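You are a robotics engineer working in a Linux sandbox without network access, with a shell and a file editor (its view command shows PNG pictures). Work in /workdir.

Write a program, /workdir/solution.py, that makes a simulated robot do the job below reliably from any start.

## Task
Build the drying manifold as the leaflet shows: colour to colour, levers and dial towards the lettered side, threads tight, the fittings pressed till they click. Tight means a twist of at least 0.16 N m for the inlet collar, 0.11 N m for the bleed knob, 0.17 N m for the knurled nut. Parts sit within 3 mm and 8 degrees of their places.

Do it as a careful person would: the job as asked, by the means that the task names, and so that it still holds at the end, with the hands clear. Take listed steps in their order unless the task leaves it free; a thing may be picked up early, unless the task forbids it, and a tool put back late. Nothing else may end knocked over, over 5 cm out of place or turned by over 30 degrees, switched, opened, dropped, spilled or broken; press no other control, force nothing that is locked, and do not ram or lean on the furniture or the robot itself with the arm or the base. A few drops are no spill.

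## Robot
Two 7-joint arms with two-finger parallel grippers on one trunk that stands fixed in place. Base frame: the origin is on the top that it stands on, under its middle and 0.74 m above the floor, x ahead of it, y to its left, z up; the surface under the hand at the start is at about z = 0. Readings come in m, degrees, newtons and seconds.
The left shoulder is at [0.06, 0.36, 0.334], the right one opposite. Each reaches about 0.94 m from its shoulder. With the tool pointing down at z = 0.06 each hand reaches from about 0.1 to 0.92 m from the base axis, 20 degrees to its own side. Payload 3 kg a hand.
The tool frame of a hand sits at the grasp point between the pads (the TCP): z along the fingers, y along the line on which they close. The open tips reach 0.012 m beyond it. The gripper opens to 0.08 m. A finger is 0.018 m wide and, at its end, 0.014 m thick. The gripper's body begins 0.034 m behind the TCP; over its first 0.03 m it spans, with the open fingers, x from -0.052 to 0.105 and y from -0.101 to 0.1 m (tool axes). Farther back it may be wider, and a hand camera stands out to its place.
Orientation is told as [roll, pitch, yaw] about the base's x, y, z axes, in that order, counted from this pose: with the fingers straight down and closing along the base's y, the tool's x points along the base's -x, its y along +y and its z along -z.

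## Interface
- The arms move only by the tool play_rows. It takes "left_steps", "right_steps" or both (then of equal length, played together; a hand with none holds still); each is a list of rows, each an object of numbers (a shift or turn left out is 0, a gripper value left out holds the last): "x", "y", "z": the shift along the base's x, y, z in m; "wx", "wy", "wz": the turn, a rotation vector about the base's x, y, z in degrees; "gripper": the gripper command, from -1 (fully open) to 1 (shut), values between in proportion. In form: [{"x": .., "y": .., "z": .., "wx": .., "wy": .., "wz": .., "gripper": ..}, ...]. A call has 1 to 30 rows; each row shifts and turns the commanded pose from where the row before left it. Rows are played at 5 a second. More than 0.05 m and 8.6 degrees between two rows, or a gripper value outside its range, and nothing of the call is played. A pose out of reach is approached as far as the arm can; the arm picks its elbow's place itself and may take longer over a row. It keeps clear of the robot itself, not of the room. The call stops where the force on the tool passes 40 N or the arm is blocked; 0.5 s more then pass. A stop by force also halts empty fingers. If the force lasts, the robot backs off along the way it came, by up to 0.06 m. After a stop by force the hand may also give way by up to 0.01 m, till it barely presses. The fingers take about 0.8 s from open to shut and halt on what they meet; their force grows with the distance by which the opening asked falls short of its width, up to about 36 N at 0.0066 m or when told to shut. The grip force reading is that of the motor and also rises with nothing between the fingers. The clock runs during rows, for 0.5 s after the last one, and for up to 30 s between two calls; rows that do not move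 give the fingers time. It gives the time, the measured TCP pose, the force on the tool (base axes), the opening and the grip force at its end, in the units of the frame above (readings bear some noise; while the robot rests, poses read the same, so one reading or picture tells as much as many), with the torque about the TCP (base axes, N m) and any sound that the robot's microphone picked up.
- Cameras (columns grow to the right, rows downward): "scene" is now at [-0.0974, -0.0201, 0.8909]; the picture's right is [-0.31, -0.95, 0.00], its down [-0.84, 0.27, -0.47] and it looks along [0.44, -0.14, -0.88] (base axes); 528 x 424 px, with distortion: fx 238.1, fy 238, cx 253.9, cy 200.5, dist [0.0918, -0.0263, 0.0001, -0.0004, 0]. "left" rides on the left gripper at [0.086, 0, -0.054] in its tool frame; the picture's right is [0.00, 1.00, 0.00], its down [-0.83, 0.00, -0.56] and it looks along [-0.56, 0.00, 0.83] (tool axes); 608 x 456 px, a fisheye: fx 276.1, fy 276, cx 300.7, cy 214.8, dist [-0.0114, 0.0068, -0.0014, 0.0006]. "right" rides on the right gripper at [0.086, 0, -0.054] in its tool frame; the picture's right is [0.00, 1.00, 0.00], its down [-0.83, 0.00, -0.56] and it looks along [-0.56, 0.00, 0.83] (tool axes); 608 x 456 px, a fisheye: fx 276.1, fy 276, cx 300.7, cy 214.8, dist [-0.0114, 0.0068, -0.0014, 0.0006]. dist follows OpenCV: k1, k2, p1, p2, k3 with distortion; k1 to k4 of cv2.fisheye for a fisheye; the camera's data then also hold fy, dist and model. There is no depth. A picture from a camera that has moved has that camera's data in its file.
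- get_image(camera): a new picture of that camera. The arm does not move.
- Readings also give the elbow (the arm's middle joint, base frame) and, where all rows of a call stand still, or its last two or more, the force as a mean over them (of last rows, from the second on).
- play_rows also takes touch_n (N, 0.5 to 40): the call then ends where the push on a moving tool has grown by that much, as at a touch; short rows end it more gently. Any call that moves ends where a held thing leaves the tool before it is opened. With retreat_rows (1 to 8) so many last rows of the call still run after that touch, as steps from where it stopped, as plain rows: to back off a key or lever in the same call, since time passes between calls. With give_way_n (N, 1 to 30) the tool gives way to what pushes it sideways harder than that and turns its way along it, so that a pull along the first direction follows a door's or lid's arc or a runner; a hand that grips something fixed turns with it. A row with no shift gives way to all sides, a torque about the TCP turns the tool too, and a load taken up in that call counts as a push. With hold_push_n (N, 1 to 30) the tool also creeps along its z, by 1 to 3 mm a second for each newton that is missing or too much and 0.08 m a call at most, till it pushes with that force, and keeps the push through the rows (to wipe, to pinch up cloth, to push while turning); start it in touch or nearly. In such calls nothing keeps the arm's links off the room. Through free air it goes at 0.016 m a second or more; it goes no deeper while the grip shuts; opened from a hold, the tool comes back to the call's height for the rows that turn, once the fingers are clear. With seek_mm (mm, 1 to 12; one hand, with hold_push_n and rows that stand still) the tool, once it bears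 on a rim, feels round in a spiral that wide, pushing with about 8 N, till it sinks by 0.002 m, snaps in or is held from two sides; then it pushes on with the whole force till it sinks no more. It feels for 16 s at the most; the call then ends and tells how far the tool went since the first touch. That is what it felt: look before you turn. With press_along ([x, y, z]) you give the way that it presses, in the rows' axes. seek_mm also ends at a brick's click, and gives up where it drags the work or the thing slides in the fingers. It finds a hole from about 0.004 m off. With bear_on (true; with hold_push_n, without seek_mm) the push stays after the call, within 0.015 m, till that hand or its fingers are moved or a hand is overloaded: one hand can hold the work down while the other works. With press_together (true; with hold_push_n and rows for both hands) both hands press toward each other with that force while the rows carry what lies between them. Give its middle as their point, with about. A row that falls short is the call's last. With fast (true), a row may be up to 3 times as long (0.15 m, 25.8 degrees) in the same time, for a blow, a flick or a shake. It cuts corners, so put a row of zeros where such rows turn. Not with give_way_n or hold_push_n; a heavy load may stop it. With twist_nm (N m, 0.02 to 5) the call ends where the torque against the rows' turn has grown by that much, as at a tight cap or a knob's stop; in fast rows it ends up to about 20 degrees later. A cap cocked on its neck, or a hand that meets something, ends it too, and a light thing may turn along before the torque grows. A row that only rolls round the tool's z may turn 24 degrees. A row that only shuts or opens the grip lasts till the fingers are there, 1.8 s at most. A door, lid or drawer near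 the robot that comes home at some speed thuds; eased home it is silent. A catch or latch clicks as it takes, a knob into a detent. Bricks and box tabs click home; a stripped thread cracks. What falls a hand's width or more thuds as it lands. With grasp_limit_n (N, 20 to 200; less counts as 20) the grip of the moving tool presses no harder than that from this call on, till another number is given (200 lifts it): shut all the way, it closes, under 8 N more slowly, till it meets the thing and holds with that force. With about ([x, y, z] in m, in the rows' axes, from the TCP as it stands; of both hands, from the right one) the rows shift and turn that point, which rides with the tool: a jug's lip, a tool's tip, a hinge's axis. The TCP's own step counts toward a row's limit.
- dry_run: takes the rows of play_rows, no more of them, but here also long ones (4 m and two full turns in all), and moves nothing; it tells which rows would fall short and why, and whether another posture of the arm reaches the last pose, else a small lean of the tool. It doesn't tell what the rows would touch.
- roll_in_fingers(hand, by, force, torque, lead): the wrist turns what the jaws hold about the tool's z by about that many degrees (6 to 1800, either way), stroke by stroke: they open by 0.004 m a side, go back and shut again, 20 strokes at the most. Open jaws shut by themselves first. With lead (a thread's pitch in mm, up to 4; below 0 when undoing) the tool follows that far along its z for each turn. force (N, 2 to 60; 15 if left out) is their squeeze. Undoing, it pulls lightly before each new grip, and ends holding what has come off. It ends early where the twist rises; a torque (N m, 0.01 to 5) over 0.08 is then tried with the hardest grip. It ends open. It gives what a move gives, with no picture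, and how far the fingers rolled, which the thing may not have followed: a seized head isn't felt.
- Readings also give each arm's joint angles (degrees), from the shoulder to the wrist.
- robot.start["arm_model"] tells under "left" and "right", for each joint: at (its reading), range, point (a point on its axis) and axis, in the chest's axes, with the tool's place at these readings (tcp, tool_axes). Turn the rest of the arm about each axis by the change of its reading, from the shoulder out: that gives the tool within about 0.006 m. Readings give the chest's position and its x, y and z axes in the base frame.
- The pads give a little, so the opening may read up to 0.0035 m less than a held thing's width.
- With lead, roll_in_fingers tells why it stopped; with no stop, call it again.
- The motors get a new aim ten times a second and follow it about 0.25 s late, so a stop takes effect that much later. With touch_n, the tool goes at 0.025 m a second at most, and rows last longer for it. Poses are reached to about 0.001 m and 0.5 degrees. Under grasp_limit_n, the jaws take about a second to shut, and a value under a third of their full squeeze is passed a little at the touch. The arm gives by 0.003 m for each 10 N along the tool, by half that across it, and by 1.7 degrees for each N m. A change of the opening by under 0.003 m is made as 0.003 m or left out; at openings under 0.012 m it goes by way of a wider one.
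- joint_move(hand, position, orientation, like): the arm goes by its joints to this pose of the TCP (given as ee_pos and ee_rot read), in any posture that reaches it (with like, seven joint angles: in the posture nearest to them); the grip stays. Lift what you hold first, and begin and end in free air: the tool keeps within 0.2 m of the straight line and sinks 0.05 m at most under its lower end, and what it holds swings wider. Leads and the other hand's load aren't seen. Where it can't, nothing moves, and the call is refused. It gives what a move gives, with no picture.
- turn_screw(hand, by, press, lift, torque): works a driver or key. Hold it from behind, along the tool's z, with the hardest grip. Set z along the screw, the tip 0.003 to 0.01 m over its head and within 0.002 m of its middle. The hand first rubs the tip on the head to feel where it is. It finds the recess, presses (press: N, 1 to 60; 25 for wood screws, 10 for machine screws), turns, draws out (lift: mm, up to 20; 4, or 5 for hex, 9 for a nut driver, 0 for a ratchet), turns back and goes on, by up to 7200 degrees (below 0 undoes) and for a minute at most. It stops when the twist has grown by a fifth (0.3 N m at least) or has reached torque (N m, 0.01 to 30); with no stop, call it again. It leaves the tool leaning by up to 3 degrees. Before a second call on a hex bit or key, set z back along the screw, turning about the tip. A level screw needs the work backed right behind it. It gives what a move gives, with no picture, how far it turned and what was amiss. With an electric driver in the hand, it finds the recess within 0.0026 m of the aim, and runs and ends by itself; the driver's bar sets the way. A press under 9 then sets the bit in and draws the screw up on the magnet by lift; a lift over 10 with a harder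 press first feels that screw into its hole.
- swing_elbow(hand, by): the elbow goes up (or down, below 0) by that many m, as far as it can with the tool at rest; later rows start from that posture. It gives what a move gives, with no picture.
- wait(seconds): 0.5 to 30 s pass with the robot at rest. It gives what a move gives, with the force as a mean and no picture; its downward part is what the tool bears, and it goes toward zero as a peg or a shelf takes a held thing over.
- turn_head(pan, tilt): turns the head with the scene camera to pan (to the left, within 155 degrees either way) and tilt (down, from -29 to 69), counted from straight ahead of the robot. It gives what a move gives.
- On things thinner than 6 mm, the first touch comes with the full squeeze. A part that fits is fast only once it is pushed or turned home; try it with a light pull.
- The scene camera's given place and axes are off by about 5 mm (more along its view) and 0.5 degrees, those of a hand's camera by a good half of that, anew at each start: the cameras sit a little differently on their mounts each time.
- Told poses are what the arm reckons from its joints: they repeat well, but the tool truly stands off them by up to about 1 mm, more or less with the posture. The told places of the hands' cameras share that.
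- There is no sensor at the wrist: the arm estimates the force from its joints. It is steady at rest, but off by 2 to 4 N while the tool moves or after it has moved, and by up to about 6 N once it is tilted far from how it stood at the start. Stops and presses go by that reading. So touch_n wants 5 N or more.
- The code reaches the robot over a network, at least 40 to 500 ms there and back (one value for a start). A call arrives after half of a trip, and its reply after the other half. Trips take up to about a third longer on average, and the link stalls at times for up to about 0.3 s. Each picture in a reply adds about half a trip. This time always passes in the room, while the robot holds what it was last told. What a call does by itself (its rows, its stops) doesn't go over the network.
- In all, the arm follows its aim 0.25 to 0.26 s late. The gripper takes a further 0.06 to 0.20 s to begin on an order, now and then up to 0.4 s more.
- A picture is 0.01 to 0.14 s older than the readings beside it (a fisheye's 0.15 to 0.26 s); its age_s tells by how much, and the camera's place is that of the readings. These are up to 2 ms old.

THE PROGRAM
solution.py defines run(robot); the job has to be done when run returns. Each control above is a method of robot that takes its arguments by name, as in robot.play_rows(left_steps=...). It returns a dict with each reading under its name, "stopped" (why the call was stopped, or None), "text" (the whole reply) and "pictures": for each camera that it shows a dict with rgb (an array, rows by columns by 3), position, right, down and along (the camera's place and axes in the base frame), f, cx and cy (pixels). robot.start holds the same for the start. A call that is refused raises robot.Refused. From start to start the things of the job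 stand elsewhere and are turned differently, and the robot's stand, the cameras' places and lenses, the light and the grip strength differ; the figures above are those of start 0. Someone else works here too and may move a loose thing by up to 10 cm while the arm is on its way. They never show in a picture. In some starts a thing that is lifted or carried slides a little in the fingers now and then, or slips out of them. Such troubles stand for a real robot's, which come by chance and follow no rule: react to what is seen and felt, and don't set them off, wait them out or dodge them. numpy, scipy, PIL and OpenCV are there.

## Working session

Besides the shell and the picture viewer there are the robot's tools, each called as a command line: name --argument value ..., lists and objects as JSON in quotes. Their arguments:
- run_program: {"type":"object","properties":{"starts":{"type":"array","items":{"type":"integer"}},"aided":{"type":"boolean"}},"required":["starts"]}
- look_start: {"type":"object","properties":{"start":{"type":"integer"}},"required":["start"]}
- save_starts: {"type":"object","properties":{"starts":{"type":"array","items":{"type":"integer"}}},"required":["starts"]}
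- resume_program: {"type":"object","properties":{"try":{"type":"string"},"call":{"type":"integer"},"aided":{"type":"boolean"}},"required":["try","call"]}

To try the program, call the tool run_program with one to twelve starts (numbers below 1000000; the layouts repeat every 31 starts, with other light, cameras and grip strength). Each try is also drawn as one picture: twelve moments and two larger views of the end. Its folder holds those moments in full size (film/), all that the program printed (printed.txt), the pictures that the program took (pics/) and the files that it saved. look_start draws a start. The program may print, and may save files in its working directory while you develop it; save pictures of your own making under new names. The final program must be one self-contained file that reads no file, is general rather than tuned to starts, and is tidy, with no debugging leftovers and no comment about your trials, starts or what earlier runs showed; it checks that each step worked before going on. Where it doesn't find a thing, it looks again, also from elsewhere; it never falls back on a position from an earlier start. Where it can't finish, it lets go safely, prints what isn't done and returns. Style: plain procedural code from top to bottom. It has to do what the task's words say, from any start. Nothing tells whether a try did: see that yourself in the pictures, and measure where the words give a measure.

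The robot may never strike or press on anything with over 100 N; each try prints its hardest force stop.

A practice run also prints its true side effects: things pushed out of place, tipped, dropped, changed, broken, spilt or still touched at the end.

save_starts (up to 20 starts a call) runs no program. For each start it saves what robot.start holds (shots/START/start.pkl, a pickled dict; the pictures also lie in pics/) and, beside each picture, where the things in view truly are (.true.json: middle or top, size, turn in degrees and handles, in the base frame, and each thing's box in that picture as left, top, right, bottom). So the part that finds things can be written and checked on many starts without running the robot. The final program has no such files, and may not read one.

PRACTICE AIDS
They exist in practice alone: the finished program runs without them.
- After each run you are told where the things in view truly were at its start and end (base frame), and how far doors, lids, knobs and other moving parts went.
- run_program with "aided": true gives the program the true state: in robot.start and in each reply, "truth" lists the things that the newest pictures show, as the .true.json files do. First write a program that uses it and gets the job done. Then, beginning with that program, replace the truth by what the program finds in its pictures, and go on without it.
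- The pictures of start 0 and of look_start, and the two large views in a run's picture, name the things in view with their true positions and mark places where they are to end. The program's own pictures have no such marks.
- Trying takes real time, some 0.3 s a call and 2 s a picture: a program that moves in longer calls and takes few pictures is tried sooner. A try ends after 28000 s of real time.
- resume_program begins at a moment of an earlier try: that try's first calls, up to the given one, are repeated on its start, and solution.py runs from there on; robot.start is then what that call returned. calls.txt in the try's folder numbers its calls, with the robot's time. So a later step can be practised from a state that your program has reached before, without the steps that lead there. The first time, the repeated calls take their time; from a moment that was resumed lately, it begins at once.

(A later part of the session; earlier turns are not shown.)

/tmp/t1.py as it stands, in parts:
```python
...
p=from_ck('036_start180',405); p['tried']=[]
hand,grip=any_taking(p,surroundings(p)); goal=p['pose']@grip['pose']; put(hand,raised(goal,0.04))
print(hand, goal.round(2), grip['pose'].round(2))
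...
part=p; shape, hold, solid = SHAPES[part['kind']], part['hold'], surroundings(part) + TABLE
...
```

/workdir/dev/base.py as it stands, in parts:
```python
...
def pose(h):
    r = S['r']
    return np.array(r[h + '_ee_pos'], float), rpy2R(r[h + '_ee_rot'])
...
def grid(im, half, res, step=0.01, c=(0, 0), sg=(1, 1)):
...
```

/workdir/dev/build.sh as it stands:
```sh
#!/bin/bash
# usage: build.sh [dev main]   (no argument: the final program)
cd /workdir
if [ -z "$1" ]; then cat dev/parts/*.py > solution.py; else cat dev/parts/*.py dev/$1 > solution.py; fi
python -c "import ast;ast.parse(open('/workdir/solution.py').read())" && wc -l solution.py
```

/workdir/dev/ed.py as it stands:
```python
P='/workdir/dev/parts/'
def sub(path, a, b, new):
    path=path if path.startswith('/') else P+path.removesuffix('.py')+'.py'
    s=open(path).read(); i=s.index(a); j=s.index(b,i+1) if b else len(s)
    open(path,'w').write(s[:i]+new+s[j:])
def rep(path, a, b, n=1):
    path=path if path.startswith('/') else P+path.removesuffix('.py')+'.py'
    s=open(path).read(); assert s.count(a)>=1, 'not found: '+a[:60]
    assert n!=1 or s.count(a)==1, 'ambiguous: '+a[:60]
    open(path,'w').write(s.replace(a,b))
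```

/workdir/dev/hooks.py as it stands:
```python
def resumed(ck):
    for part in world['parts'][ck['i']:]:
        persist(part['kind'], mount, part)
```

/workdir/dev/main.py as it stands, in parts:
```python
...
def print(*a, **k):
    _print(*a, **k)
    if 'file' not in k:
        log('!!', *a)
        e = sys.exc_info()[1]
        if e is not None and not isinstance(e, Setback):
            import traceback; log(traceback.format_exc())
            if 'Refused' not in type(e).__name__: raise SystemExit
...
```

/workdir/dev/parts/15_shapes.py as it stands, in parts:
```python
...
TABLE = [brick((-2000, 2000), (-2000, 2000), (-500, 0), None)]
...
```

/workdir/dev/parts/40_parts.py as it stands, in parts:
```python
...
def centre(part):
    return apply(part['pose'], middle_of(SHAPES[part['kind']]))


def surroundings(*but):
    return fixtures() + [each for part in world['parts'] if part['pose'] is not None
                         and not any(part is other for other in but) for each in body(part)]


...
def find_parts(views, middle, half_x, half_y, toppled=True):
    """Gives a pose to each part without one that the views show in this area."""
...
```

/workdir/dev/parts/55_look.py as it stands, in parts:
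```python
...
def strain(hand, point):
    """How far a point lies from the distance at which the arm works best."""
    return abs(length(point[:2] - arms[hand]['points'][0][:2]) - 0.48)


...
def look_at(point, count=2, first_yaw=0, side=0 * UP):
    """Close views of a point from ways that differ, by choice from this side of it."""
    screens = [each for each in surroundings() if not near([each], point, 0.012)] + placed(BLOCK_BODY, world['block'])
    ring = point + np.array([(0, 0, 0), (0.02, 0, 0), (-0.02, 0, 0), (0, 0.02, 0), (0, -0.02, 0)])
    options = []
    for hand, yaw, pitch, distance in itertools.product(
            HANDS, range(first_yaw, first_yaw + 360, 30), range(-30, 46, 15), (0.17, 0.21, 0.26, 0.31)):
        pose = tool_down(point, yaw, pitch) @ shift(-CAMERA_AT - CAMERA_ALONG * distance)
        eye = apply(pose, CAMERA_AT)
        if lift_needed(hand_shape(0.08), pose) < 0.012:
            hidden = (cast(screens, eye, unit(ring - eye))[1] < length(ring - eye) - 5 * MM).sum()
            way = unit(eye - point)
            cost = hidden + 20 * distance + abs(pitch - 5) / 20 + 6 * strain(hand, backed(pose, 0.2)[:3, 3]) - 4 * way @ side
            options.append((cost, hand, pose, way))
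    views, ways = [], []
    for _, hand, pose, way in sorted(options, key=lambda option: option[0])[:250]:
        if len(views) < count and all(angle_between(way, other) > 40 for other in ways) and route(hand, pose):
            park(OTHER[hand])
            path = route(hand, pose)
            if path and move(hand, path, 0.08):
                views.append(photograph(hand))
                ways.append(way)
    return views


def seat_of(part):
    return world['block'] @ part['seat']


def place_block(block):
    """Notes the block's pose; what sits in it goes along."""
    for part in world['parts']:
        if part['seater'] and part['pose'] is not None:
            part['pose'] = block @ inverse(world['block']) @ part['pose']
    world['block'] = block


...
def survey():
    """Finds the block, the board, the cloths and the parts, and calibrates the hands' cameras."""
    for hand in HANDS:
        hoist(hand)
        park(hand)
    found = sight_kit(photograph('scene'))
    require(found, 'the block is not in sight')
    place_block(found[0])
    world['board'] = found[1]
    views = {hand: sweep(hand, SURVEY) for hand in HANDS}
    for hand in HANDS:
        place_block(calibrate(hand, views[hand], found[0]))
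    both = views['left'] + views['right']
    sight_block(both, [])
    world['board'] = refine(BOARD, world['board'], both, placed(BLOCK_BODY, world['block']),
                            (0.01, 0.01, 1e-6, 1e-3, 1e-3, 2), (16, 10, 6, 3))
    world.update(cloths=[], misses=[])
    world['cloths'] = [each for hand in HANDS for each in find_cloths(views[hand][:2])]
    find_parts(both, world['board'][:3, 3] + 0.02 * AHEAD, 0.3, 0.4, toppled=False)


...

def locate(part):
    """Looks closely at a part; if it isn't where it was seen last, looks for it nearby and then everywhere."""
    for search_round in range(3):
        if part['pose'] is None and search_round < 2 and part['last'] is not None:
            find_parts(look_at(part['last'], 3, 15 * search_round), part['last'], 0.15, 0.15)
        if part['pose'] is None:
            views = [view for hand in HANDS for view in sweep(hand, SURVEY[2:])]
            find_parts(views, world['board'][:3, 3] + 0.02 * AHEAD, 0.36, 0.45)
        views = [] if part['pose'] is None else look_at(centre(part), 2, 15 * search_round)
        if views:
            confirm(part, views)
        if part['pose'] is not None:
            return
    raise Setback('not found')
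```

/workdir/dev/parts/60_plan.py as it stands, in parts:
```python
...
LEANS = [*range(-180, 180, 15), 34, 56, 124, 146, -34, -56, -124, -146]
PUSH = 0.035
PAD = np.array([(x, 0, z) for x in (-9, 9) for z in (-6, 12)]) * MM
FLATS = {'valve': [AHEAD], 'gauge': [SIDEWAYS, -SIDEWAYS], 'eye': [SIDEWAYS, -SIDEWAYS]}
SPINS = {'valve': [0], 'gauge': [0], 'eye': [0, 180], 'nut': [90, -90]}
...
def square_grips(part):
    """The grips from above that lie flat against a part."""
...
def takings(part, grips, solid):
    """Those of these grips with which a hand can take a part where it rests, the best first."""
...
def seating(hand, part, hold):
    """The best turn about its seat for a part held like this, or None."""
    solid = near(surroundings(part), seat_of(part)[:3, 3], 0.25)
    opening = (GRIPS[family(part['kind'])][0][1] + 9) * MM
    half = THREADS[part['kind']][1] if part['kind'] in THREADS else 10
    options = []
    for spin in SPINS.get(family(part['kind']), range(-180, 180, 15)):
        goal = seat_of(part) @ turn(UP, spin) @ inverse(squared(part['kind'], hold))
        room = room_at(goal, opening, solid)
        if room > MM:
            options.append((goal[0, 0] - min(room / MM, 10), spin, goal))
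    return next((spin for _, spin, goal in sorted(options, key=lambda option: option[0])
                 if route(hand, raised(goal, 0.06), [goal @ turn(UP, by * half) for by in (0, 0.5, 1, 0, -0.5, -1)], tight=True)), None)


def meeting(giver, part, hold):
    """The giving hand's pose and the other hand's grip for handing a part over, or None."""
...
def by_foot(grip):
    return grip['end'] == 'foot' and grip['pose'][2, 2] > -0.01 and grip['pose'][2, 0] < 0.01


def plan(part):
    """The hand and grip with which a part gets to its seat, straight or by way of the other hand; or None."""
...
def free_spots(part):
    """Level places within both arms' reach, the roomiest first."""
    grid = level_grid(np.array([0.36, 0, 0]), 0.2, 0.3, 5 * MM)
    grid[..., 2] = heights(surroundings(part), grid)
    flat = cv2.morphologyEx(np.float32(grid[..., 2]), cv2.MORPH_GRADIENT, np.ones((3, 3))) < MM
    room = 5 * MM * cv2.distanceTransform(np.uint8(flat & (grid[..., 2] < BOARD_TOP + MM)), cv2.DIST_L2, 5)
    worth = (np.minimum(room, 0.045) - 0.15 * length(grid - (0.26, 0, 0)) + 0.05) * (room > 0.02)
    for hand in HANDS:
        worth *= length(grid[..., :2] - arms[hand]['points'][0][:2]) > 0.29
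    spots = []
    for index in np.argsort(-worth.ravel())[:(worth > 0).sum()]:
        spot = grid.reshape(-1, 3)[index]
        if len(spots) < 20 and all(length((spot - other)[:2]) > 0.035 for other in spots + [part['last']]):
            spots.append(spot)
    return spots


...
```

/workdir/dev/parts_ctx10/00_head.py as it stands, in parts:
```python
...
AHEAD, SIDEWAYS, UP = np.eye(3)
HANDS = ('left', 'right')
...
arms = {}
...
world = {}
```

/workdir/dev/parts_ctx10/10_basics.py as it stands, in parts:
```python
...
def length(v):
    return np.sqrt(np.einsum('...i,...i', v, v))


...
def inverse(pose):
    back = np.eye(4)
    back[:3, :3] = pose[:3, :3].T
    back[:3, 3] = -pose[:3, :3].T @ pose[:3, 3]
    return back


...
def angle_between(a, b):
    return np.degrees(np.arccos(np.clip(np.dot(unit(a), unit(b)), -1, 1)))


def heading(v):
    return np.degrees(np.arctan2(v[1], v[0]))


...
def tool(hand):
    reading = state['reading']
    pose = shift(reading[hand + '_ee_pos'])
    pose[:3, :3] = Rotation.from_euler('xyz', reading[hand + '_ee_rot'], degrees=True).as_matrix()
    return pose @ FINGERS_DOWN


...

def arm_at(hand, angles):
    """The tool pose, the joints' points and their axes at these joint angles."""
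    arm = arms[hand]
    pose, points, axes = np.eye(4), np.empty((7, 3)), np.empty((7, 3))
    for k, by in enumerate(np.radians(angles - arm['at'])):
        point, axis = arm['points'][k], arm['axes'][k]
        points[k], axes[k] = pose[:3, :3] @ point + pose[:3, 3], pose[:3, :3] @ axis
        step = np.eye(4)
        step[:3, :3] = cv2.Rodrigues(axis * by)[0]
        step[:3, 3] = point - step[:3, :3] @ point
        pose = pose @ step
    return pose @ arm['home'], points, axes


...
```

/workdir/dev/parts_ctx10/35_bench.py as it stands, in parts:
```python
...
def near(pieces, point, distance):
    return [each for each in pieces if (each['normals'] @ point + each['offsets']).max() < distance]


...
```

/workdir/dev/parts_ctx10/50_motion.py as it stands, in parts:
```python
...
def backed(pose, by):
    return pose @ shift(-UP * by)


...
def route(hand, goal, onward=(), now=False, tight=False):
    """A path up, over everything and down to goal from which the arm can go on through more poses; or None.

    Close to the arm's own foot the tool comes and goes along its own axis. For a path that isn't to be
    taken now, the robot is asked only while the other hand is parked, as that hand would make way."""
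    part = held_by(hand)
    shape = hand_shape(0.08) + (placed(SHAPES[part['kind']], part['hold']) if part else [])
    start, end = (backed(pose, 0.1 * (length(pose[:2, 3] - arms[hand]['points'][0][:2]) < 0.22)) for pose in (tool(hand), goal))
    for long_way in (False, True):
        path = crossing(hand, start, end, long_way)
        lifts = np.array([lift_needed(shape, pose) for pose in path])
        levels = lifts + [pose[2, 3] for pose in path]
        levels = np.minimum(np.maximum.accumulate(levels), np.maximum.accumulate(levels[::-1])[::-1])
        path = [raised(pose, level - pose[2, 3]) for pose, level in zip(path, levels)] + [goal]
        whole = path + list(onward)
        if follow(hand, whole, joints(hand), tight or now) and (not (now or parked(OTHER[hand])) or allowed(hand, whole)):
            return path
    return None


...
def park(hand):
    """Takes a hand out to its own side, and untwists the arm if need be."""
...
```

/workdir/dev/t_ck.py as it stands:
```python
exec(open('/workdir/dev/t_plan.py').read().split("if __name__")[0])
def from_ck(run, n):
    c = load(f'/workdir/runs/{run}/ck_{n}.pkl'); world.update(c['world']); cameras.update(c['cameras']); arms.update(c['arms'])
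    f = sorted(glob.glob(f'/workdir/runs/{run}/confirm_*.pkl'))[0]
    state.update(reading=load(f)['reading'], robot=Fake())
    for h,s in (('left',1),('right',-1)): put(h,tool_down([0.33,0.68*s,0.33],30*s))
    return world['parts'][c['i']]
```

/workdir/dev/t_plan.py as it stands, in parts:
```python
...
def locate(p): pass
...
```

```bash
cd /workdir && export OMP_NUM_THREADS=1 OPENBLAS_NUM_THREADS=1 && cat > /tmp/e1.py <<'E'
exec(open('/workdir/dev/ed.py').read())
rep('50_motion',"""    start, end = (backed(pose, 0.1 * (length(pose[:2, 3] - arms[hand]['points'][0][:2]) < 0.22)) for pose in (tool(hand), goal))
""","""    start, end = (backed(pose, 0.1 * (outreach(hand, pose[:3, 3]) < close)) for pose, close in ((tool(hand), 0.32), (goal, 0.22)))
""")
rep('10_basics',"def arm_at(",'''def outreach(hand, points):
    """How far points lie from the arm's foot."""
    return length(points[..., :2] - arms[hand]['points'][0][:2])


def arm_at(''')
rep('55_look',"return abs(length(point[:2] - arms[hand]['points'][0][:2]) - 0.48)","return abs(outreach(hand, point) - 0.48)")
rep('60_plan',"worth *= length(grid[..., :2] - arms[hand]['points'][0][:2]) > 0.29","worth *= outreach(hand, grid) > 0.29")
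rep('60_plan',"""    options = []
    for spin in SPINS""","""    options = []
    if part['hand'] != hand and outreach(hand, seat_of(part)[:3, 3]) > FARTHEST:
        return None
    for spin in SPINS""")
rep('60_plan',"PUSH = 0.035\n","PUSH, FARTHEST = 0.035, 0.785\n")
rep('70_work',"""        locate(part)
        chosen = plan(part)
""","""        locate(part)
        for hand in HANDS if part['tried'] else ():
            park(hand)
        chosen = plan(part)
""")
E
python /tmp/e1.py; sed -i 's/put(hand,raised(goal,0.04))/put(hand,backed(goal,0.05)); r=state["reading"]; r[hand+"_ee_pos"]=raised(goal,0.04)[:3,3]; r[hand+"_joint angles"]=solve_arm(hand,raised(goal,0.04),joints(hand),True)/' /tmp/t1.py; python /tmp/t1.py | tail -28
```

```text
 [ 0.    0.    0.    1.  ]]
0.08
[235. -60.   9.]  ok ok R S ok R S R
[265. -80.   9.]  S H R H ok R ok R
[230.  15.   9.]  S H S S S S S H
[230. -25.   9.]  ok S R S ok S H R
[ 235. -100.    9.]  ok ok R ok ok R ok R
[ 295. -100.    9.]  H H H S H H H R
[ 265. -120.    9.]  ok H R ok ok R ok R
[ 295. -140.    9.]  H H H S H H H R
[305. -65.   9.]  S H H H H H H H
[ 285. -175.    9.]  ok H H R ok H H R
[260.  35.   9.]  S H H H H S H H
[160.   0.   0.]  S S R S S S S S
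[160. -35.   0.]  H S S S S S S S
[160.  35.   0.]  S S R S S S S S
[215. 110.   9.]  S H S S H R ok S
[160. -70.   0.]  S S S S S S S S
[160.  70.   0.]  S S S S S S H S
[485.  70.   9.]  S H H S S H ok S
[280. 170.   0.]  H H H H H H H S
[280. 110.   9.]  H H S H H S H S
[-33.24  -5.89  -9.29 173.58   4.01  31.04 -19.23]
0
45
90
135
180
```

```bash
cd /workdir && export OMP_NUM_THREADS=1 OPENBLAS_NUM_THREADS=1 && cat > /tmp/e1.py <<'E'
exec(open('/workdir/dev/ed.py').read())
rep('60_plan',"""    options = []
    if part['hand'] != hand and outreach(hand, seat_of(part)[:3, 3]) > FARTHEST:
        return None
    for spin in SPINS""","""    options = []
    for spin in SPINS""")
rep('60_plan','''    """The best turn about its seat for a part held like this, or None."""
''','''    """The best turn about its seat for a part held like this, or None; a plan leaves some reach to spare."""
    if part['hand'] != hand and outreach(hand, seat_of(part)[:3, 3]) > FARTHEST:
        return None
''')
rep('55_look',"""    find_parts(both, world['board']""","""    for part in world['parts']:
        if part['pose'] is not None and not part['seater']:
            part.update(last=centre(part), pose=None)
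    find_parts(both, world['board']""")
E
python /tmp/e1.py; cat > /tmp/t1.py <<'E'
exec(open('/workdir/dev/t_ck.py').read())
p=from_ck('036_start182',562); p['tried']=[]
solid=near(surroundings(p),centre(p),0.25)+TABLE
for h,f in takings(p,square_grips(p),surroundings(p)):
    goal=p['pose']@f['pose']; z=goal[:3,2]
    print(h,f['end'],'lean',round(angle_between(z,-UP)),'az',round(heading(-z)),f"cost {f['cost']:.1f}", bool(by_foot(f) and meeting(h,p,inverse(f['pose']))))
E
python /tmp/t1.py; sed -n '30,60p' dev/t_plan.py
```

```text
left foot lean 56 az 14 cost 4.7 True
left foot lean 56 az 29 cost 4.7 True
left foot lean 56 az 44 cost 4.7 True
left foot lean 56 az 59 cost 4.7 True
right foot lean 45 az 14 cost 3.8 True
right foot lean 45 az 29 cost 3.8 True
right foot lean 45 az 44 cost 3.8 True
right foot lean 45 az 59 cost 3.8 True
right foot lean 45 az 74 cost 3.8 True
right foot lean 45 az 89 cost 3.8 True
right foot lean 56 az -1 cost 4.7 True
right foot lean 56 az 14 cost 4.7 True
right foot lean 56 az 29 cost 4.7 True
right foot lean 56 az 44 cost 4.7 True
right foot lean 56 az 59 cost 4.7 True
right foot lean 56 az 74 cost 4.7 True
right foot lean 56 az 89 cost 4.7 True
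right foot lean 56 az -16 cost 6.1 True
    h=p['hand']; pose=laydown(h,p)@p['hold']; p['hand']=None
    if apart(pose,p['rested'])[0]<1e-6: out.append('NOPLACE')
    p['pose']=pose
def push(p,h,start,step,sink=0): out.append(f"<{'roll' if sink else 'push'} {name(p)}>"); p["tried"].append((h,start)); p["pose"]=shift((0.5 if sink else 0.8)*step)@p['pose']
def one(k):
    setup(k); t0=time.time(); out[:]=[f'{k}:']; ims=[]
    def stuck(p): out.append(f'**{name(p)} STUCK**'); ims.append(label(topview(p),f"{k} {name(p)} {centre(p)[:2]}"))
    for p in world['parts']:
        if p['pose'] is None: out.append(f'?{name(p)}'); continue
        try: prepare(p)
        except Setback: stuck(p)
    out.append('|')
    for p in world['parts']:
        if p['pose'] is not None:
            try:
                for _ in range(6):
                    c=plan(p)
                    if c: break
                    free(p)
                require(c,'')
                if c[1]['cost']>5: out.append(f"({name(p)} {c[1]['cost']:.0f})")
            except Setback: stuck(p)
        p.update(pose=seat_of(p),mounted=True,seater='left')
    print(*out,f'{time.time()-t0:.0f}s',flush=True)
    return ims
if __name__=='__main__':
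    R=sum(Pool(2).map(one,[int(a) for a in sys.argv[1:]] or list(surveys()),1),[])
    if R: save('/tmp/a.png',tile(R[:40],6))
```

```bash
cd /workdir && export OMP_NUM_THREADS=1 OPENBLAS_NUM_THREADS=1 && dev/build.sh main.py && python -m pyflakes solution.py 2>&1 | head; timeout 500 python dev/t_plan.py 6 25 27 29 2>&1 | cut -c1-400
```

```text
2028 solution.py
python3.13: No module named pyflakes
25: [fil lt0] <roll greval> [greval la6] | [eye rf2] [nut lt1] [sto ra4] [sto ra7] [bluval la4] [blutai ra3] [yeltai rt0] [gretai rt1] 46s
6: [col lt0] [fil lt0] <push sto> <push sto> [blutai rt1] [redtai rt0] [gau rf0] <roll yeltai> | [eye lt1] [nut rt2] [nut rt4] [sto ra5] [bluval rf0] [yelval lf0] [yeltai ra6] [gretai ra4] 82s
27: [sto ra10] [sto la9] [redtai ra7] [yeltai ra8] | [eye rf3] [nut lt1] [kno ra7] [gau rf2] [yelval la3] [gretai rt1] 52s
29: [sto ra3] <push bluval> <roll redtai> | [kno rt1] [gau ra4] [sto rt0] [bluval lf1] [gretai rt1] 29s
```

run_program --starts '[192,213,215,211,199,214,198,203,196,197,202,205]' --aided true

```text
start 192: the program ran to its end; ended at 3153 s after 1733 calls; force stops 2, the hardest at 42 N; side effects: none; picture: runs/037_start192/film.png
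truly, at the start (base frame, m): manifold block middle [0.405, -0.28, 0.04], turned -90.0 degrees; pleated filter middle [0.587, 0.009, 0.021], turned 100.0 degrees; hanging eye middle [0.266, -0.346, 0.037], turned 173.0 degrees; inlet collar middle [0.473, 0.005, 0.034], turned -90.0 degrees; knurled nut middle [0.241, -0.503, 0.019], turned -15.0 degrees; knurled nut middle [0.144, -0.435, 0.01], turned 110.0 degrees; bleed knob middle [0.338, -0.574, 0.026], turned -90.0 degrees; pressure gauge middle [0.498, -0.489, 0.018], turned 95.0 degrees; blanking stopper middle [0.235, 0.003, 0.019], turned 114.0 degrees; blanking stopper middle [0.545, -0.044, 0.01], turned 50.0 degrees; red valve middle [0.261, -0.052, 0.017], turned 43.0 degrees; blue valve middle [0.465, -0.092, 0.017], turned -72.0 degrees; yellow valve middle [0.271, -0.253, 0.017], turned -71.0 degrees; green valve middle [0.389, -0.094, 0.036], turned -90.0 degrees; red hose tail middle [0.393, -0.574, 0.035], turned -90.0 degrees; blue hose tail middle [0.338, -0.47, 0.035], turned -90.0 degrees
truly, at the end (base frame, m): manifold block middle [0.405, -0.279, 0.04], turned -91.0 degrees; hanging eye middle [0.432, -0.273, 0.077], turned 90.0 degrees; inlet collar middle [0.434, -0.168, 0.074], turned -80.0 degrees; knurled nut middle [0.432, -0.314, 0.064], turned -132.0 degrees; knurled nut middle [0.433, -0.23, 0.064], turned -156.0 degrees; bleed knob middle [0.431, -0.406, 0.05], turned -81.0 degrees; pressure gauge middle [0.432, -0.358, 0.069], turned -91.0 degrees; blanking stopper middle [0.367, -0.255, 0.05], turned -83.0 degrees; blanking stopper middle [0.366, -0.351, 0.05], turned 60.0 degrees; red valve middle [0.364, -0.159, 0.06], turned -90.0 degrees; blue valve middle [0.363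, -0.207, 0.06], turned -92.0 degrees; yellow valve middle [0.362, -0.303, 0.06], turned -90.0 degrees; green valve middle [0.362, -0.399, 0.06], turned -94.0 degrees; red hose tail middle [0.367, -0.159, 0.094], turned -91.0 degrees; blue hose tail middle [0.367, -0.207, 0.094], turned -88.0 degrees; yellow hose tail middle [0.367, -0.303, 0.094], turned 167.0 degrees
gauge: it has not clicked
The manifold is built.

start 213: the program ran to its end; ended at 2230 s after 1133 calls; force stops 0; side effects: none; picture: runs/037_start213/film.png
truly, at the start (base frame, m): manifold block middle [0.405, -0.18, 0.04], turned -90.0 degrees; pleated filter middle [0.478, 0.025, 0.03], turned -90.0 degrees; hanging eye middle [0.2, -0.452, 0.037], turned -133.0 degrees; inlet collar middle [0.473, 0.105, 0.034], turned -90.0 degrees; knurled nut middle [0.142, -0.267, 0.01], turned 35.0 degrees; knurled nut middle [0.233, -0.273, 0.019], turned -173.0 degrees; bleed knob middle [0.439, -0.477, 0.022], turned -92.0 degrees; pressure gauge middle [0.483, -0.409, 0.018], turned -18.0 degrees; blanking stopper middle [0.292, 0.108, 0.019], turned -144.0 degrees; blanking stopper middle [0.425, 0.053, 0.019], turned 170.0 degrees; red valve middle [0.229, 0.086, 0.017], turned 85.0 degrees; blue valve middle [0.389, 0.11, 0.036], turned -90.0 degrees; yellow valve middle [0.265, -0.04, 0.017], turned -170.0 degrees; green valve middle [0.54, 0.088, 0.014], turned 71.0 degrees; red hose tail middle [0.446, -0.367, 0.017], turned 166.0 degrees; blue hose tail middle [0.338, -0.37, 0.035], turned -90.0 degrees
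truly, at the end (base frame, m): manifold block middle [0.407, -0.181, 0.04], turned -90.0 degrees; pleated filter middle [0.435, -0.069, 0.054], turned -80.0 degrees; hanging eye middle [0.434, -0.173, 0.077], turned -91.0 degrees; inlet collar middle [0.435, -0.069, 0.074], turned -84.0 degrees; knurled nut middle [0.434, -0.215, 0.064], turned -6.0 degrees; knurled nut middle [0.435, -0.131, 0.064], turned 71.0 degrees; bleed knob middle [0.437, -0.308, 0.059], turned 36.0 degrees; pressure gauge middle [0.484, -0.41, 0.018], turned -18.0 degrees; blanking stopper middle [0.293, 0.107, 0.019], turned -144.0 degrees; blanking stopper middle [0.235, 0.025, 0.019], turned 170.0 degrees; red valve middle [0.231, 0.087, 0.017], turned 87.0 degrees; blue valve middle [0.391, 0.109, 0.036], turned -90.0 degrees; yellow valve middle [0.265, -0.04, 0.017], turned -168.0 degrees; green valve middle [0.543, 0.087, 0.011], turned 82.0 degrees; red hose tail middle [0.447, -0.368, 0.018], turned 166.0 degrees; blue hose tail middle [0.339, -0.371, 0.035], turned -90.0 degrees
nut: the hands cannot meet
nut: out of reach
knob: the fingers did not close on it
knob: the fingers did not close on it
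knob: the fingers did not close on it
knob: the fingers did not close on it
knob: the fingers did not close on it
knob: the fingers did not close on it
knob: the fingers did not close on it
Not done: knob, gauge, stopper, stopper, red valve, blue valve, yellow valve, green valve, red tail, blue tail, yellow tail, green tail

start 215: the program ran to its end; ended at 2952 s after 1496 calls; force stops 0; side effects: none; picture: runs/037_start215/film.png
truly, at the start (base frame, m): manifold block middle [0.39, -0.176, 0.04], turned -93.0 degrees; pleated filter middle [0.446, 0.018, 0.03], turned -91.0 degrees; hanging eye middle [0.258, -0.18, 0.037], turned -90.0 degrees; inlet collar middle [0.473, 0.105, 0.034], turned -90.0 degrees; knurled nut middle [0.253, -0.033, 0.019], turned 131.0 degrees; knurled nut middle [0.193, -0.2, 0.019], turned -163.0 degrees; bleed knob middle [0.338, -0.474, 0.026], turned -90.0 degrees; pressure gauge middle [0.448, -0.475, 0.018], turned 56.0 degrees; blanking stopper middle [0.297, 0.067, 0.019], turned -88.0 degrees; blanking stopper middle [0.495, -0.084, 0.019], turned 152.0 degrees; red valve middle [0.273, -0.076, 0.017], turned 60.0 degrees; blue valve middle [0.551, 0.064, 0.008], turned -24.0 degrees; yellow valve middle [0.247, 0.085, 0.017], turned -19.0 degrees; green valve middle [0.389, 0.006, 0.036], turned -90.0 degrees; red hose tail middle [0.439, -0.375, 0.017], turned -180.0 degrees; blue hose tail middle [0.464, -0.43, 0.017], turned 62.0 degrees
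truly, at the end (base frame, m): manifold block middle [0.39, -0.174, 0.04], turned -92.0 degrees; hanging eye middle [0.419, -0.166, 0.077], turned -92.0 degrees; inlet collar middle [0.423, -0.063, 0.074], turned -76.0 degrees; knurled nut middle [0.42, -0.125, 0.064], turned 57.0 degrees; knurled nut middle [0.417, -0.209, 0.064], turned 138.0 degrees; bleed knob middle [0.414, -0.301, 0.05], turned 5.0 degrees; pressure gauge middle [0.415, -0.253, 0.069], turned -92.0 degrees; blanking stopper middle [0.35, -0.244, 0.05], turned -105.0 degrees; blanking stopper middle [0.353, -0.148, 0.05], turned -104.0 degrees; red valve middle [0.353, -0.052, 0.06], turned -91.0 degrees; blue valve middle [0.351, -0.1, 0.06], turned -93.0 degrees; yellow valve middle [0.347, -0.196, 0.06], turned -93.0 degrees; green valve middle [0.344, -0.292, 0.06], turned -93.0 degrees; red hose tail middle [0.357, -0.052, 0.094], turned -148.0 degrees; blue hose tail middle [0.355, -0.1, 0.094], turned -108.0 degrees; yellow hose tail middle [0.351, -0.196, 0.094], turned -137.0 degrees
stopper: it is no longer there
green valve: it does not face the lettered side
The manifold is built.

start 211: the program ran to its end; ended at 3406 s after 1876 calls; force stops 1, the hardest at 40 N; side effects: none; picture: runs/037_start211/film.png
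truly, at the start (base frame, m): manifold block middle [0.405, -0.18, 0.04], turned -90.0 degrees; pleated filter middle [0.486, 0.067, 0.03], turned 139.0 degrees; hanging eye middle [0.235, -0.506, 0.036], turned 62.0 degrees; inlet collar middle [0.591, 0.109, 0.025], turned 83.0 degrees; knurled nut middle [0.141, -0.063, 0.01], turned 172.0 degrees; knurled nut middle [0.117, -0.175, 0.01], turned -126.0 degrees; bleed knob middle [0.435, -0.476, 0.022], turned 62.0 degrees; pressure gauge middle [0.393, -0.422, 0.045], turned -90.0 degrees; blanking stopper middle [0.298, 0.075, 0.019], turned 178.0 degrees; blanking stopper middle [0.495, -0.038, 0.019], turned 39.0 degrees; red valve middle [0.284, -0.007, 0.017], turned 167.0 degrees; blue valve middle [0.442, 0.125, 0.017], turned 16.0 degrees; yellow valve middle [0.243, 0.076, 0.017], turned -59.0 degrees; green valve middle [0.433, 0.012, 0.017], turned 8.0 degrees; red hose tail middle [0.393, -0.474, 0.035], turned -90.0 degrees; blue hose tail middle [0.449, -0.389, 0.017], turned -86.0 degrees
truly, at the end (base frame, m): manifold block middle [0.395, -0.181, 0.04], turned -93.0 degrees; hanging eye middle [0.424, -0.174, 0.077], turned 87.0 degrees; inlet collar middle [0.429, -0.071, 0.074], turned 137.0 degrees; knurled nut middle [0.421, -0.217, 0.064], turned 166.0 degrees; knurled nut middle [0.426, -0.133, 0.064], turned -129.0 degrees; bleed knob middle [0.416, -0.309, 0.05], turned 68.0 degrees; pressure gauge middle [0.418, -0.261, 0.069], turned -93.0 degrees; blanking stopper middle [0.353, -0.251, 0.05], turned -102.0 degrees; blanking stopper middle [0.358, -0.155, 0.05], turned -107.0 degrees; red valve middle [0.36, -0.059, 0.06], turned -92.0 degrees; blue valve middle [0.357,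 -0.107, 0.06], turned -95.0 degrees; yellow valve middle [0.352, -0.203, 0.06], turned -93.0 degrees; green valve middle [0.346, -0.298, 0.06], turned -97.0 degrees; red hose tail middle [0.364, -0.059, 0.094], turned -94.0 degrees; blue hose tail middle [0.361, -0.107, 0.094], turned -105.0 degrees; yellow hose tail middle [0.356, -0.203, 0.094], turned -79.0 degrees
nut: it left the fingers
nut: it left the fingers
nut: it is no longer there
stopper: stopped on the way
The manifold is built.

start 199: the program ran to its end; ended at 3177 s after 3594 calls; force stops 0; side effects: none; picture: runs/037_start199/film.png
truly, at the start (base frame, m): manifold block middle [0.405, -0.28, 0.04], turned -90.0 degrees; pleated filter middle [0.57, -0.005, 0.021], turned 4.0 degrees; hanging eye middle [0.258, -0.28, 0.037], turned -90.0 degrees; inlet collar middle [0.473, 0.005, 0.034], turned -90.0 degrees; knurled nut middle [0.202, -0.497, 0.019], turned -175.0 degrees; knurled nut middle [0.251, -0.405, 0.019], turned -75.0 degrees; bleed knob middle [0.338, -0.574, 0.026], turned -90.0 degrees; pressure gauge middle [0.393, -0.522, 0.045], turned -90.0 degrees; blanking stopper middle [0.296, -0.039, 0.019], turned -55.0 degrees; blanking stopper middle [0.494, -0.058, 0.019], turned 176.0 degrees; red valve middle [0.268, -0.09, 0.017], turned 69.0 degrees; blue valve middle [0.389, 0.01, 0.036], turned -90.0 degrees; yellow valve middle [0.221, 0.006, 0.017], turned 105.0 degrees; green valve middle [0.542, 0.028, 0.008], turned -1.0 degrees; red hose tail middle [0.428, -0.493, 0.017], turned -169.0 degrees; blue hose tail middle [0.439, -0.572, 0.017], turned -89.0 degrees
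truly, at the end (base frame, m): manifold block middle [0.405, -0.279, 0.04], turned -90.0 degrees; hanging eye middle [0.434, -0.27, 0.077], turned 90.0 degrees; inlet collar middle [0.433, -0.167, 0.074], turned -86.0 degrees; bleed knob middle [0.17, 0.085, 0.013], turned -100.0 degrees; blanking stopper middle [0.296, -0.041, 0.019], turned 126.0 degrees; blanking stopper middle [0.494, -0.058, 0.019], turned 176.0 degrees; red valve middle [0.27, -0.089, 0.017], turned 71.0 degrees; blue valve middle [0.389, 0.01, 0.036], turned -90.0 degrees; yellow valve middle [0.225, 0.003, 0.017], turned 121.0 degrees; green valve middle [0.542, 0.028, 0.008], turned -1.0 degrees; red hose tail middle [0.448, -0.396, 0.058], turned -32.0 degrees; yellow hose tail middle [0.233, 0.083, 0.009], turned -29.0 degrees; drying manifold parts board middle [0.358, -0.28, 0.013], turned -90.0 degrees; yellow t-shirt middle [0.356, 0.145, 0.029], its own corners (two of the hem, then the upper outer ends) [[0.308, 0.165, 0.002], [0.374, 0.159, 0.001], [0.442, 0.165, 0.001], [0.291, 0.107, 0.001]], the middle of its top edge [0.411, 0.13, 0.022], 20% lying open; drying manifold leaflet middle [0.629, -0.28, 0.133], turned -90.0 degrees
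red tail: stopped on the way
nut: out of reach
knob: no hand can get at it
knob: no hand can get at it
knob: no hand can get at it

start 214: the program ran to its end; ended at 2858 s after 1655 calls; force stops 0; side effects: none; picture: runs/037_start214/film.png
truly, at the start (base frame, m): manifold block middle [0.405, -0.28, 0.04], turned -90.0 degrees; pleated filter middle [0.576, 0.004, 0.018], turned -94.0 degrees; hanging eye middle [0.265, -0.229, 0.037], turned 152.0 degrees; inlet collar middle [0.473, 0.005, 0.034], turned -90.0 degrees; knurled nut middle [0.216, -0.49, 0.019], turned -122.0 degrees; knurled nut middle [0.19, -0.359, 0.019], turned 57.0 degrees; bleed knob middle [0.338, -0.574, 0.026], turned -90.0 degrees; pressure gauge middle [0.487, -0.479, 0.018], turned -33.0 degrees; blanking stopper middle [0.275, -0.084, 0.019], turned -149.0 degrees; blanking stopper middle [0.393, -0.042, 0.026], turned -90.0 degrees; red valve middle [0.273, 0.029, 0.017], turned 173.0 degrees; blue valve middle [0.389, 0.01, 0.036], turned -90.0 degrees; yellow valve middle [0.292, -0.16, 0.017], turned 151.0 degrees; green valve middle [0.454, -0.103, 0.017], turned -51.0 degrees; red hose tail middle [0.435, -0.556, 0.017], turned 127.0 degrees; blue hose tail middle [0.338, -0.47, 0.035], turned -90.0 degrees
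truly, at the end (base frame, m): manifold block middle [0.405, -0.279, 0.04], turned -90.0 degrees; hanging eye middle [0.433, -0.272, 0.077], turned 91.0 degrees; inlet collar middle [0.432, -0.167, 0.074], turned -79.0 degrees; knurled nut middle [0.433, -0.313, 0.064], turned 128.0 degrees; knurled nut middle [0.432, -0.229, 0.064], turned 37.0 degrees; bleed knob middle [0.433, -0.405, 0.05], turned -80.0 degrees; pressure gauge middle [0.433, -0.357, 0.069], turned -90.0 degrees; blanking stopper middle [0.367, -0.255, 0.05], turned 100.0 degrees; blanking stopper middle [0.367, -0.351, 0.05], turned -47.0 degrees; blue valve middle [0.362, -0.207, 0.06], turned -87.0 degrees; yellow valve middle [0.363, -0.303, 0.06], turned -90.0 degrees; green valve middle [0.364, -0.399, 0.06], turned -89.0 degrees; blue hose tail middle [0.366, -0.208, 0.094], turned -86.0 degrees; yellow hose tail middle [0.367, -0.303, 0.094], turned -169.0 degrees; green hose tail middle [0.368, -0.398, 0.094], turned -100.0 degrees; red long-sleeved top middle [0.45, -0.698, 0.028], its own corners (two of the hem, then the upper outer ends) [[0.437, -0.614, 0.004], [0.481, -0.623, 0.001], [0.523, -0.702, 0.015], [0.452, -0.758, 0.015]], the middle of its top edge [0.531, -0.719, 0.013], 15% lying open
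filter: it left the fingers
nut: it is no longer there
The manifold is built.

start 198: the program did not end by itself; ended at 86 s after 57 calls; force stops 0; side effects: none; picture: runs/037_start198/film.png
truly, at the start (base frame, m): manifold block middle [0.405, -0.18, 0.04], turned -90.0 degrees; pleated filter middle [0.478, 0.025, 0.03], turned -90.0 degrees; hanging eye middle [0.274, -0.137, 0.037], turned 131.0 degrees; inlet collar middle [0.604, 0.102, 0.025], turned -176.0 degrees; knurled nut middle [0.248, -0.023, 0.019], turned 18.0 degrees; knurled nut middle [0.243, -0.327, 0.019], turned 82.0 degrees; bleed knob middle [0.338, -0.474, 0.026], turned -90.0 degrees; pressure gauge middle [0.47, -0.467, 0.018], turned 128.0 degrees; blanking stopper middle [0.221, 0.05, 0.019], turned -117.0 degrees; blanking stopper middle [0.393, 0.058, 0.026], turned -90.0 degrees; red valve middle [0.296, 0.026, 0.017], turned -26.0 degrees; blue valve middle [0.389, 0.11, 0.036], turned -90.0 degrees; yellow valve middle [0.221, 0.092, 0.017], turned -122.0 degrees; green valve middle [0.389, 0.006, 0.036], turned -90.0 degrees; red hose tail middle [0.425, -0.482, 0.017], turned 164.0 degrees; blue hose tail middle [0.502, -0.255, 0.017], turned 137.0 degrees
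truly, at the end (base frame, m): manifold block middle [0.405, -0.18, 0.04], turned -90.0 degrees; pleated filter middle [0.478, 0.025, 0.03], turned -90.0 degrees; hanging eye middle [0.274, -0.137, 0.037], turned 131.0 degrees; inlet collar middle [0.604, 0.102, 0.025], turned -176.0 degrees; knurled nut middle [0.248, -0.023, 0.019], turned 18.0 degrees; knurled nut middle [0.243, -0.327, 0.019], turned 82.0 degrees; bleed knob middle [0.338, -0.474, 0.026], turned -90.0 degrees; pressure gauge middle [0.47, -0.467, 0.018], turned 128.0 degrees; blanking stopper middle [0.221, 0.05, 0.019], turned -117.0 degrees; blanking stopper middle [0.393, 0.058, 0.026], turned -90.0 degrees; red valve middle [0.296, 0.026, 0.017], turned -26.0 degrees; blue valve middle [0.389, 0.11, 0.036], turned -90.0 degrees; yellow valve middle [0.221, 0.092, 0.017], turned -122.0 degrees; green valve middle [0.389, 0.006, 0.036], turned -90.0 degrees; red hose tail middle [0.425, -0.482, 0.017], turned 164.0 degrees; blue hose tail middle [0.502, -0.255, 0.017], turned 137.0 degrees

start 203: the program ran to its end; ended at 3230 s after 1783 calls; force stops 0; side effects: none; picture: runs/037_start203/film.png
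truly, at the start (base frame, m): manifold block middle [0.373, -0.173, 0.04], turned 92.0 degrees; pleated filter middle [0.493, -0.005, 0.03], turned -8.0 degrees; hanging eye middle [0.251, -0.46, 0.037], turned -135.0 degrees; inlet collar middle [0.473, 0.105, 0.034], turned -90.0 degrees; knurled nut middle [0.246, -0.13, 0.019], turned -104.0 degrees; knurled nut middle [0.136, -0.118, 0.01], turned -126.0 degrees; bleed knob middle [0.467, -0.373, 0.022], turned -36.0 degrees; pressure gauge middle [0.481, -0.468, 0.018], turned 142.0 degrees; blanking stopper middle [0.26, 0.094, 0.019], turned 136.0 degrees; blanking stopper middle [0.546, 0.11, 0.01], turned -14.0 degrees; red valve middle [0.256, -0.229, 0.017], turned -169.0 degrees; blue valve middle [0.544, 0.068, 0.01], turned 175.0 degrees; yellow valve middle [0.266, -0.079, 0.017], turned -7.0 degrees; green valve middle [0.389, 0.006, 0.036], turned -90.0 degrees; red hose tail middle [0.422, -0.461, 0.017], turned -169.0 degrees; blue hose tail middle [0.465, -0.268, 0.017], turned 121.0 degrees
truly, at the end (base frame, m): manifold block middle [0.374, -0.172, 0.04], turned 91.0 degrees; hanging eye middle [0.346, -0.18, 0.077], turned -89.0 degrees; inlet collar middle [0.348, -0.284, 0.074], turned -90.0 degrees; knurled nut middle [0.347, -0.222, 0.064], turned -141.0 degrees; knurled nut middle [0.345, -0.138, 0.064], turned 119.0 degrees; bleed knob middle [0.343, -0.046, 0.05], turned -29.0 degrees; pressure gauge middle [0.344, -0.094, 0.069], turned 91.0 degrees; blanking stopper middle [0.41, -0.099, 0.05], turned -125.0 degrees; blanking stopper middle [0.412, -0.195, 0.05], turned -76.0 degrees; red valve middle [0.418, -0.291, 0.06], turned 93.0 degrees; blue valve middle [0.417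, -0.243, 0.06], turned 89.0 degrees; yellow valve middle [0.416, -0.147, 0.06], turned 91.0 degrees; green valve middle [0.413, -0.051, 0.06], turned 91.0 degrees; red hose tail middle [0.414, -0.291, 0.094], turned 13.0 degrees; blue hose tail middle [0.413, -0.242, 0.094], turned -124.0 degrees; yellow hose tail middle [0.412, -0.147, 0.094], turned 79.0 degrees
The manifold is built.

start 196: the program ran to its end; ended at 3075 s after 1666 calls; force stops 2, the hardest at 40 N; side effects: none; picture: runs/037_start196/film.png
truly, at the start (base frame, m): manifold block middle [0.405, -0.18, 0.04], turned -90.0 degrees; pleated filter middle [0.462, 0.016, 0.03], turned 31.0 degrees; hanging eye middle [0.295, -0.246, 0.037], turned -97.0 degrees; inlet collar middle [0.473, 0.105, 0.034], turned -90.0 degrees; knurled nut middle [0.228, -0.053, 0.019], turned 111.0 degrees; bleed knob middle [0.335, -0.546, 0.013], turned -167.0 degrees; pressure gauge middle [0.438, -0.385, 0.018], turned -16.0 degrees; blanking stopper middle [0.262, 0.001, 0.019], turned 86.0 degrees; blanking stopper middle [0.545, 0.125, 0.01], turned 130.0 degrees; red valve middle [0.304, -0.002, 0.033], turned 111.0 degrees; blue valve middle [0.441, 0.059, 0.017], turned 83.0 degrees; yellow valve middle [0.274, 0.118, 0.017], turned 126.0 degrees; green valve middle [0.495, -0.184, 0.017], turned -148.0 degrees; red hose tail middle [0.442, -0.442, 0.017], turned -167.0 degrees; blue hose tail middle [0.338, -0.37, 0.035], turned -90.0 degrees; yellow hose tail middle [0.502, -0.134, 0.017], turned 140.0 degrees
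truly, at the end (base frame, m): manifold block middle [0.4, -0.181, 0.04], turned -90.0 degrees; hanging eye middle [0.427, -0.174, 0.077], turned -91.0 degrees; inlet collar middle [0.429, -0.069, 0.074], turned -89.0 degrees; knurled nut middle [0.428, -0.131, 0.064], turned 1.0 degrees; knurled nut middle [0.427, -0.215, 0.064], turned 130.0 degrees; bleed knob middle [0.427, -0.307, 0.05], turned 69.0 degrees; pressure gauge middle [0.427, -0.259, 0.069], turned -90.0 degrees; blanking stopper middle [0.361, -0.252, 0.05], turned 64.0 degrees; blanking stopper middle [0.362, -0.156, 0.05], turned -106.0 degrees; red valve middle [0.359, -0.06, 0.06], turned -91.0 degrees; blue valve middle [0.358, -0.108, 0.06], turned -90.0 degrees; yellow valve middle [0.358, -0.204, 0.06], turned -91.0 degrees; green valve middle [0.357, -0.3, 0.06], turned -95.0 degrees; red hose tail middle [0.363, -0.06, 0.094], turned 79.0 degrees; blue hose tail middle [0.363, -0.108, 0.094], turned -93.0 degrees; yellow hose tail middle [0.362, -0.204, 0.094], turned -78.0 degrees
gauge: it is no longer there
red valve: it does not face the lettered side
red valve: it does not face the lettered side
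The manifold is built.

start 197: the program ran to its end; ended at 2870 s after 1565 calls; force stops 0; side effects: none; picture: runs/037_start197/film.png
truly, at the start (base frame, m): manifold block middle [0.405, -0.18, 0.04], turned -90.0 degrees; pleated filter middle [0.59, 0.068, 0.021], turned -91.0 degrees; hanging eye middle [0.227, 0.049, 0.037], turned -84.0 degrees; inlet collar middle [0.473, 0.105, 0.034], turned -90.0 degrees; knurled nut middle [0.166, -0.153, 0.01], turned -18.0 degrees; knurled nut middle [0.21, -0.069, 0.019], turned -21.0 degrees; bleed knob middle [0.448, -0.479, 0.022], turned 155.0 degrees; pressure gauge middle [0.503, -0.146, 0.018], turned -77.0 degrees; blanking stopper middle [0.279, 0.041, 0.019], turned -171.0 degrees; blanking stopper middle [0.555, 0.117, 0.01], turned 78.0 degrees; red valve middle [0.285, 0.082, 0.017], turned 6.0 degrees; blue valve middle [0.389, 0.11, 0.036], turned -90.0 degrees; yellow valve middle [0.302, -0.02, 0.018], turned -19.0 degrees; green valve middle [0.473, 0.039, 0.017], turned -113.0 degrees; red hose tail middle [0.393, -0.474, 0.035], turned -90.0 degrees; blue hose tail middle [0.338, -0.37, 0.035], turned -90.0 degrees
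truly, at the end (base frame, m): manifold block middle [0.404, -0.179, 0.04], turned -90.0 degrees; hanging eye middle [0.433, -0.172, 0.077], turned -90.0 degrees; inlet collar middle [0.432, -0.067, 0.074], turned -92.0 degrees; knurled nut middle [0.432, -0.213, 0.064], turned 156.0 degrees; knurled nut middle [0.432, -0.129, 0.064], turned -134.0 degrees; bleed knob middle [0.432, -0.305, 0.05], turned -164.0 degrees; pressure gauge middle [0.432, -0.257, 0.069], turned -90.0 degrees; blanking stopper middle [0.366, -0.251, 0.05], turned -44.0 degrees; blanking stopper middle [0.366, -0.155, 0.05], turned -135.0 degrees; red valve middle [0.362, -0.058, 0.06], turned -90.0 degrees; blue valve middle [0.362, -0.107, 0.06], turned -89.0 degrees; yellow valve middle [0.362, -0.203, 0.06], turned -91.0 degrees; green valve middle [0.362, -0.299, 0.06], turned -91.0 degrees; red hose tail middle [0.366, -0.058, 0.094], turned -90.0 degrees; blue hose tail middle [0.366, -0.107, 0.094], turned -90.0 degrees; yellow hose tail middle [0.367, -0.203, 0.094], turned -52.0 degrees
stopper: the fingers did not close on it
The manifold is built.

start 202: the program ran to its end; ended at 2769 s after 1452 calls; force stops 0; side effects: none; picture: runs/037_start202/film.png
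truly, at the start (base frame, m): manifold block middle [0.405, -0.18, 0.04], turned -90.0 degrees; pleated filter middle [0.5, -0.041, 0.03], turned 0.0 degrees; hanging eye middle [0.308, -0.197, 0.037], turned -91.0 degrees; inlet collar middle [0.473, 0.105, 0.034], turned -90.0 degrees; knurled nut middle [0.24, -0.173, 0.019], turned -155.0 degrees; knurled nut middle [0.147, -0.13, 0.01], turned -171.0 degrees; bleed knob middle [0.452, -0.482, 0.022], turned 157.0 degrees; pressure gauge middle [0.474, -0.419, 0.018], turned 95.0 degrees; blanking stopper middle [0.221, 0.085, 0.019], turned 161.0 degrees; blanking stopper middle [0.436, 0.021, 0.019], turned 122.0 degrees; red valve middle [0.276, -0.005, 0.017], turned -4.0 degrees; blue valve middle [0.504, -0.12, 0.017], turned -75.0 degrees; yellow valve middle [0.31, -0.077, 0.017], turned 114.0 degrees; green valve middle [0.389, 0.006, 0.036], turned -90.0 degrees; red hose tail middle [0.393, -0.474, 0.035], turned -90.0 degrees; blue hose tail middle [0.508, -0.248, 0.018], turned -111.0 degrees
truly, at the end (base frame, m): manifold block middle [0.405, -0.178, 0.04], turned -90.0 degrees; hanging eye middle [0.433, -0.171, 0.077], turned 90.0 degrees; inlet collar middle [0.433, -0.066, 0.074], turned -88.0 degrees; knurled nut middle [0.433, -0.128, 0.064], turned 136.0 degrees; knurled nut middle [0.433, -0.212, 0.064], turned 80.0 degrees; bleed knob middle [0.432, -0.304, 0.05], turned -152.0 degrees; pressure gauge middle [0.432, -0.256, 0.069], turned -90.0 degrees; blanking stopper middle [0.367, -0.154, 0.05], turned -104.0 degrees; blanking stopper middle [0.366, -0.25, 0.05], turned -77.0 degrees; red valve middle [0.363, -0.058, 0.06], turned -89.0 degrees; blue valve middle [0.363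, -0.106, 0.06], turned -90.0 degrees; yellow valve middle [0.363, -0.202, 0.06], turned -90.0 degrees; green valve middle [0.362, -0.299, 0.06], turned -86.0 degrees; red hose tail middle [0.367, -0.058, 0.094], turned -92.0 degrees; blue hose tail middle [0.367, -0.106, 0.094], turned 105.0 degrees; yellow hose tail middle [0.367, -0.202, 0.094], turned 105.0 degrees
The manifold is built.

start 205: the program ran to its end; ended at 2677 s after 1556 calls; force stops 0; side effects: none; picture: runs/037_start205/film.png
truly, at the start (base frame, m): manifold block middle [0.405, 0.02, 0.04], turned -90.0 degrees; pleated filter middle [0.486, 0.32, 0.03], turned -173.0 degrees; hanging eye middle [0.292, -0.267, 0.037], turned 86.0 degrees; inlet collar middle [0.594, 0.286, 0.025], turned -57.0 degrees; knurled nut middle [0.122, -0.074, 0.01], turned 91.0 degrees; knurled nut middle [0.255, 0.041, 0.019], turned 29.0 degrees; bleed knob middle [0.489, -0.251, 0.022], turned -177.0 degrees; pressure gauge middle [0.474, -0.18, 0.018], turned 127.0 degrees; blanking stopper middle [0.271, 0.148, 0.019], turned 107.0 degrees; blanking stopper middle [0.499, 0.242, 0.019], turned -179.0 degrees; red valve middle [0.295, 0.099, 0.017], turned 86.0 degrees; blue valve middle [0.459, 0.265, 0.017], turned 171.0 degrees; yellow valve middle [0.236, 0.278, 0.017], turned -114.0 degrees; green valve middle [0.429, 0.199, 0.018], turned 158.0 degrees; red hose tail middle [0.425, -0.25, 0.017], turned 170.0 degrees; blue hose tail middle [0.338, -0.17, 0.035], turned -90.0 degrees
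truly, at the end (base frame, m): manifold block middle [0.403, 0.02, 0.04], turned -90.0 degrees; hanging eye middle [0.432, 0.029, 0.077], turned -90.0 degrees; inlet collar middle [0.431, 0.132, 0.074], turned -4.0 degrees; knurled nut middle [0.43, -0.014, 0.064], turned -7.0 degrees; knurled nut middle [0.431, 0.07, 0.064], turned -86.0 degrees; bleed knob middle [0.43, -0.106, 0.05], turned -172.0 degrees; pressure gauge middle [0.43, -0.058, 0.069], turned -90.0 degrees; blanking stopper middle [0.364, -0.052, 0.05], turned -98.0 degrees; blanking stopper middle [0.365, 0.044, 0.05], turned -126.0 degrees; red valve middle [0.361, 0.14, 0.06], turned -89.0 degrees; blue valve middle [0.361, 0.092, 0.06], turned -90.0 degrees; yellow valve middle [0.36, -0.004, 0.06], turned -90.0 degrees; green valve middle [0.36, -0.1, 0.06], turned -89.0 degrees; red hose tail middle [0.364, 0.14, 0.094], turned -34.0 degrees; blue hose tail middle [0.365, 0.092, 0.094], turned -88.0 degrees; yellow hose tail middle [0.364, -0.004, 0.094], turned -79.0 degrees
The manifold is built.
```

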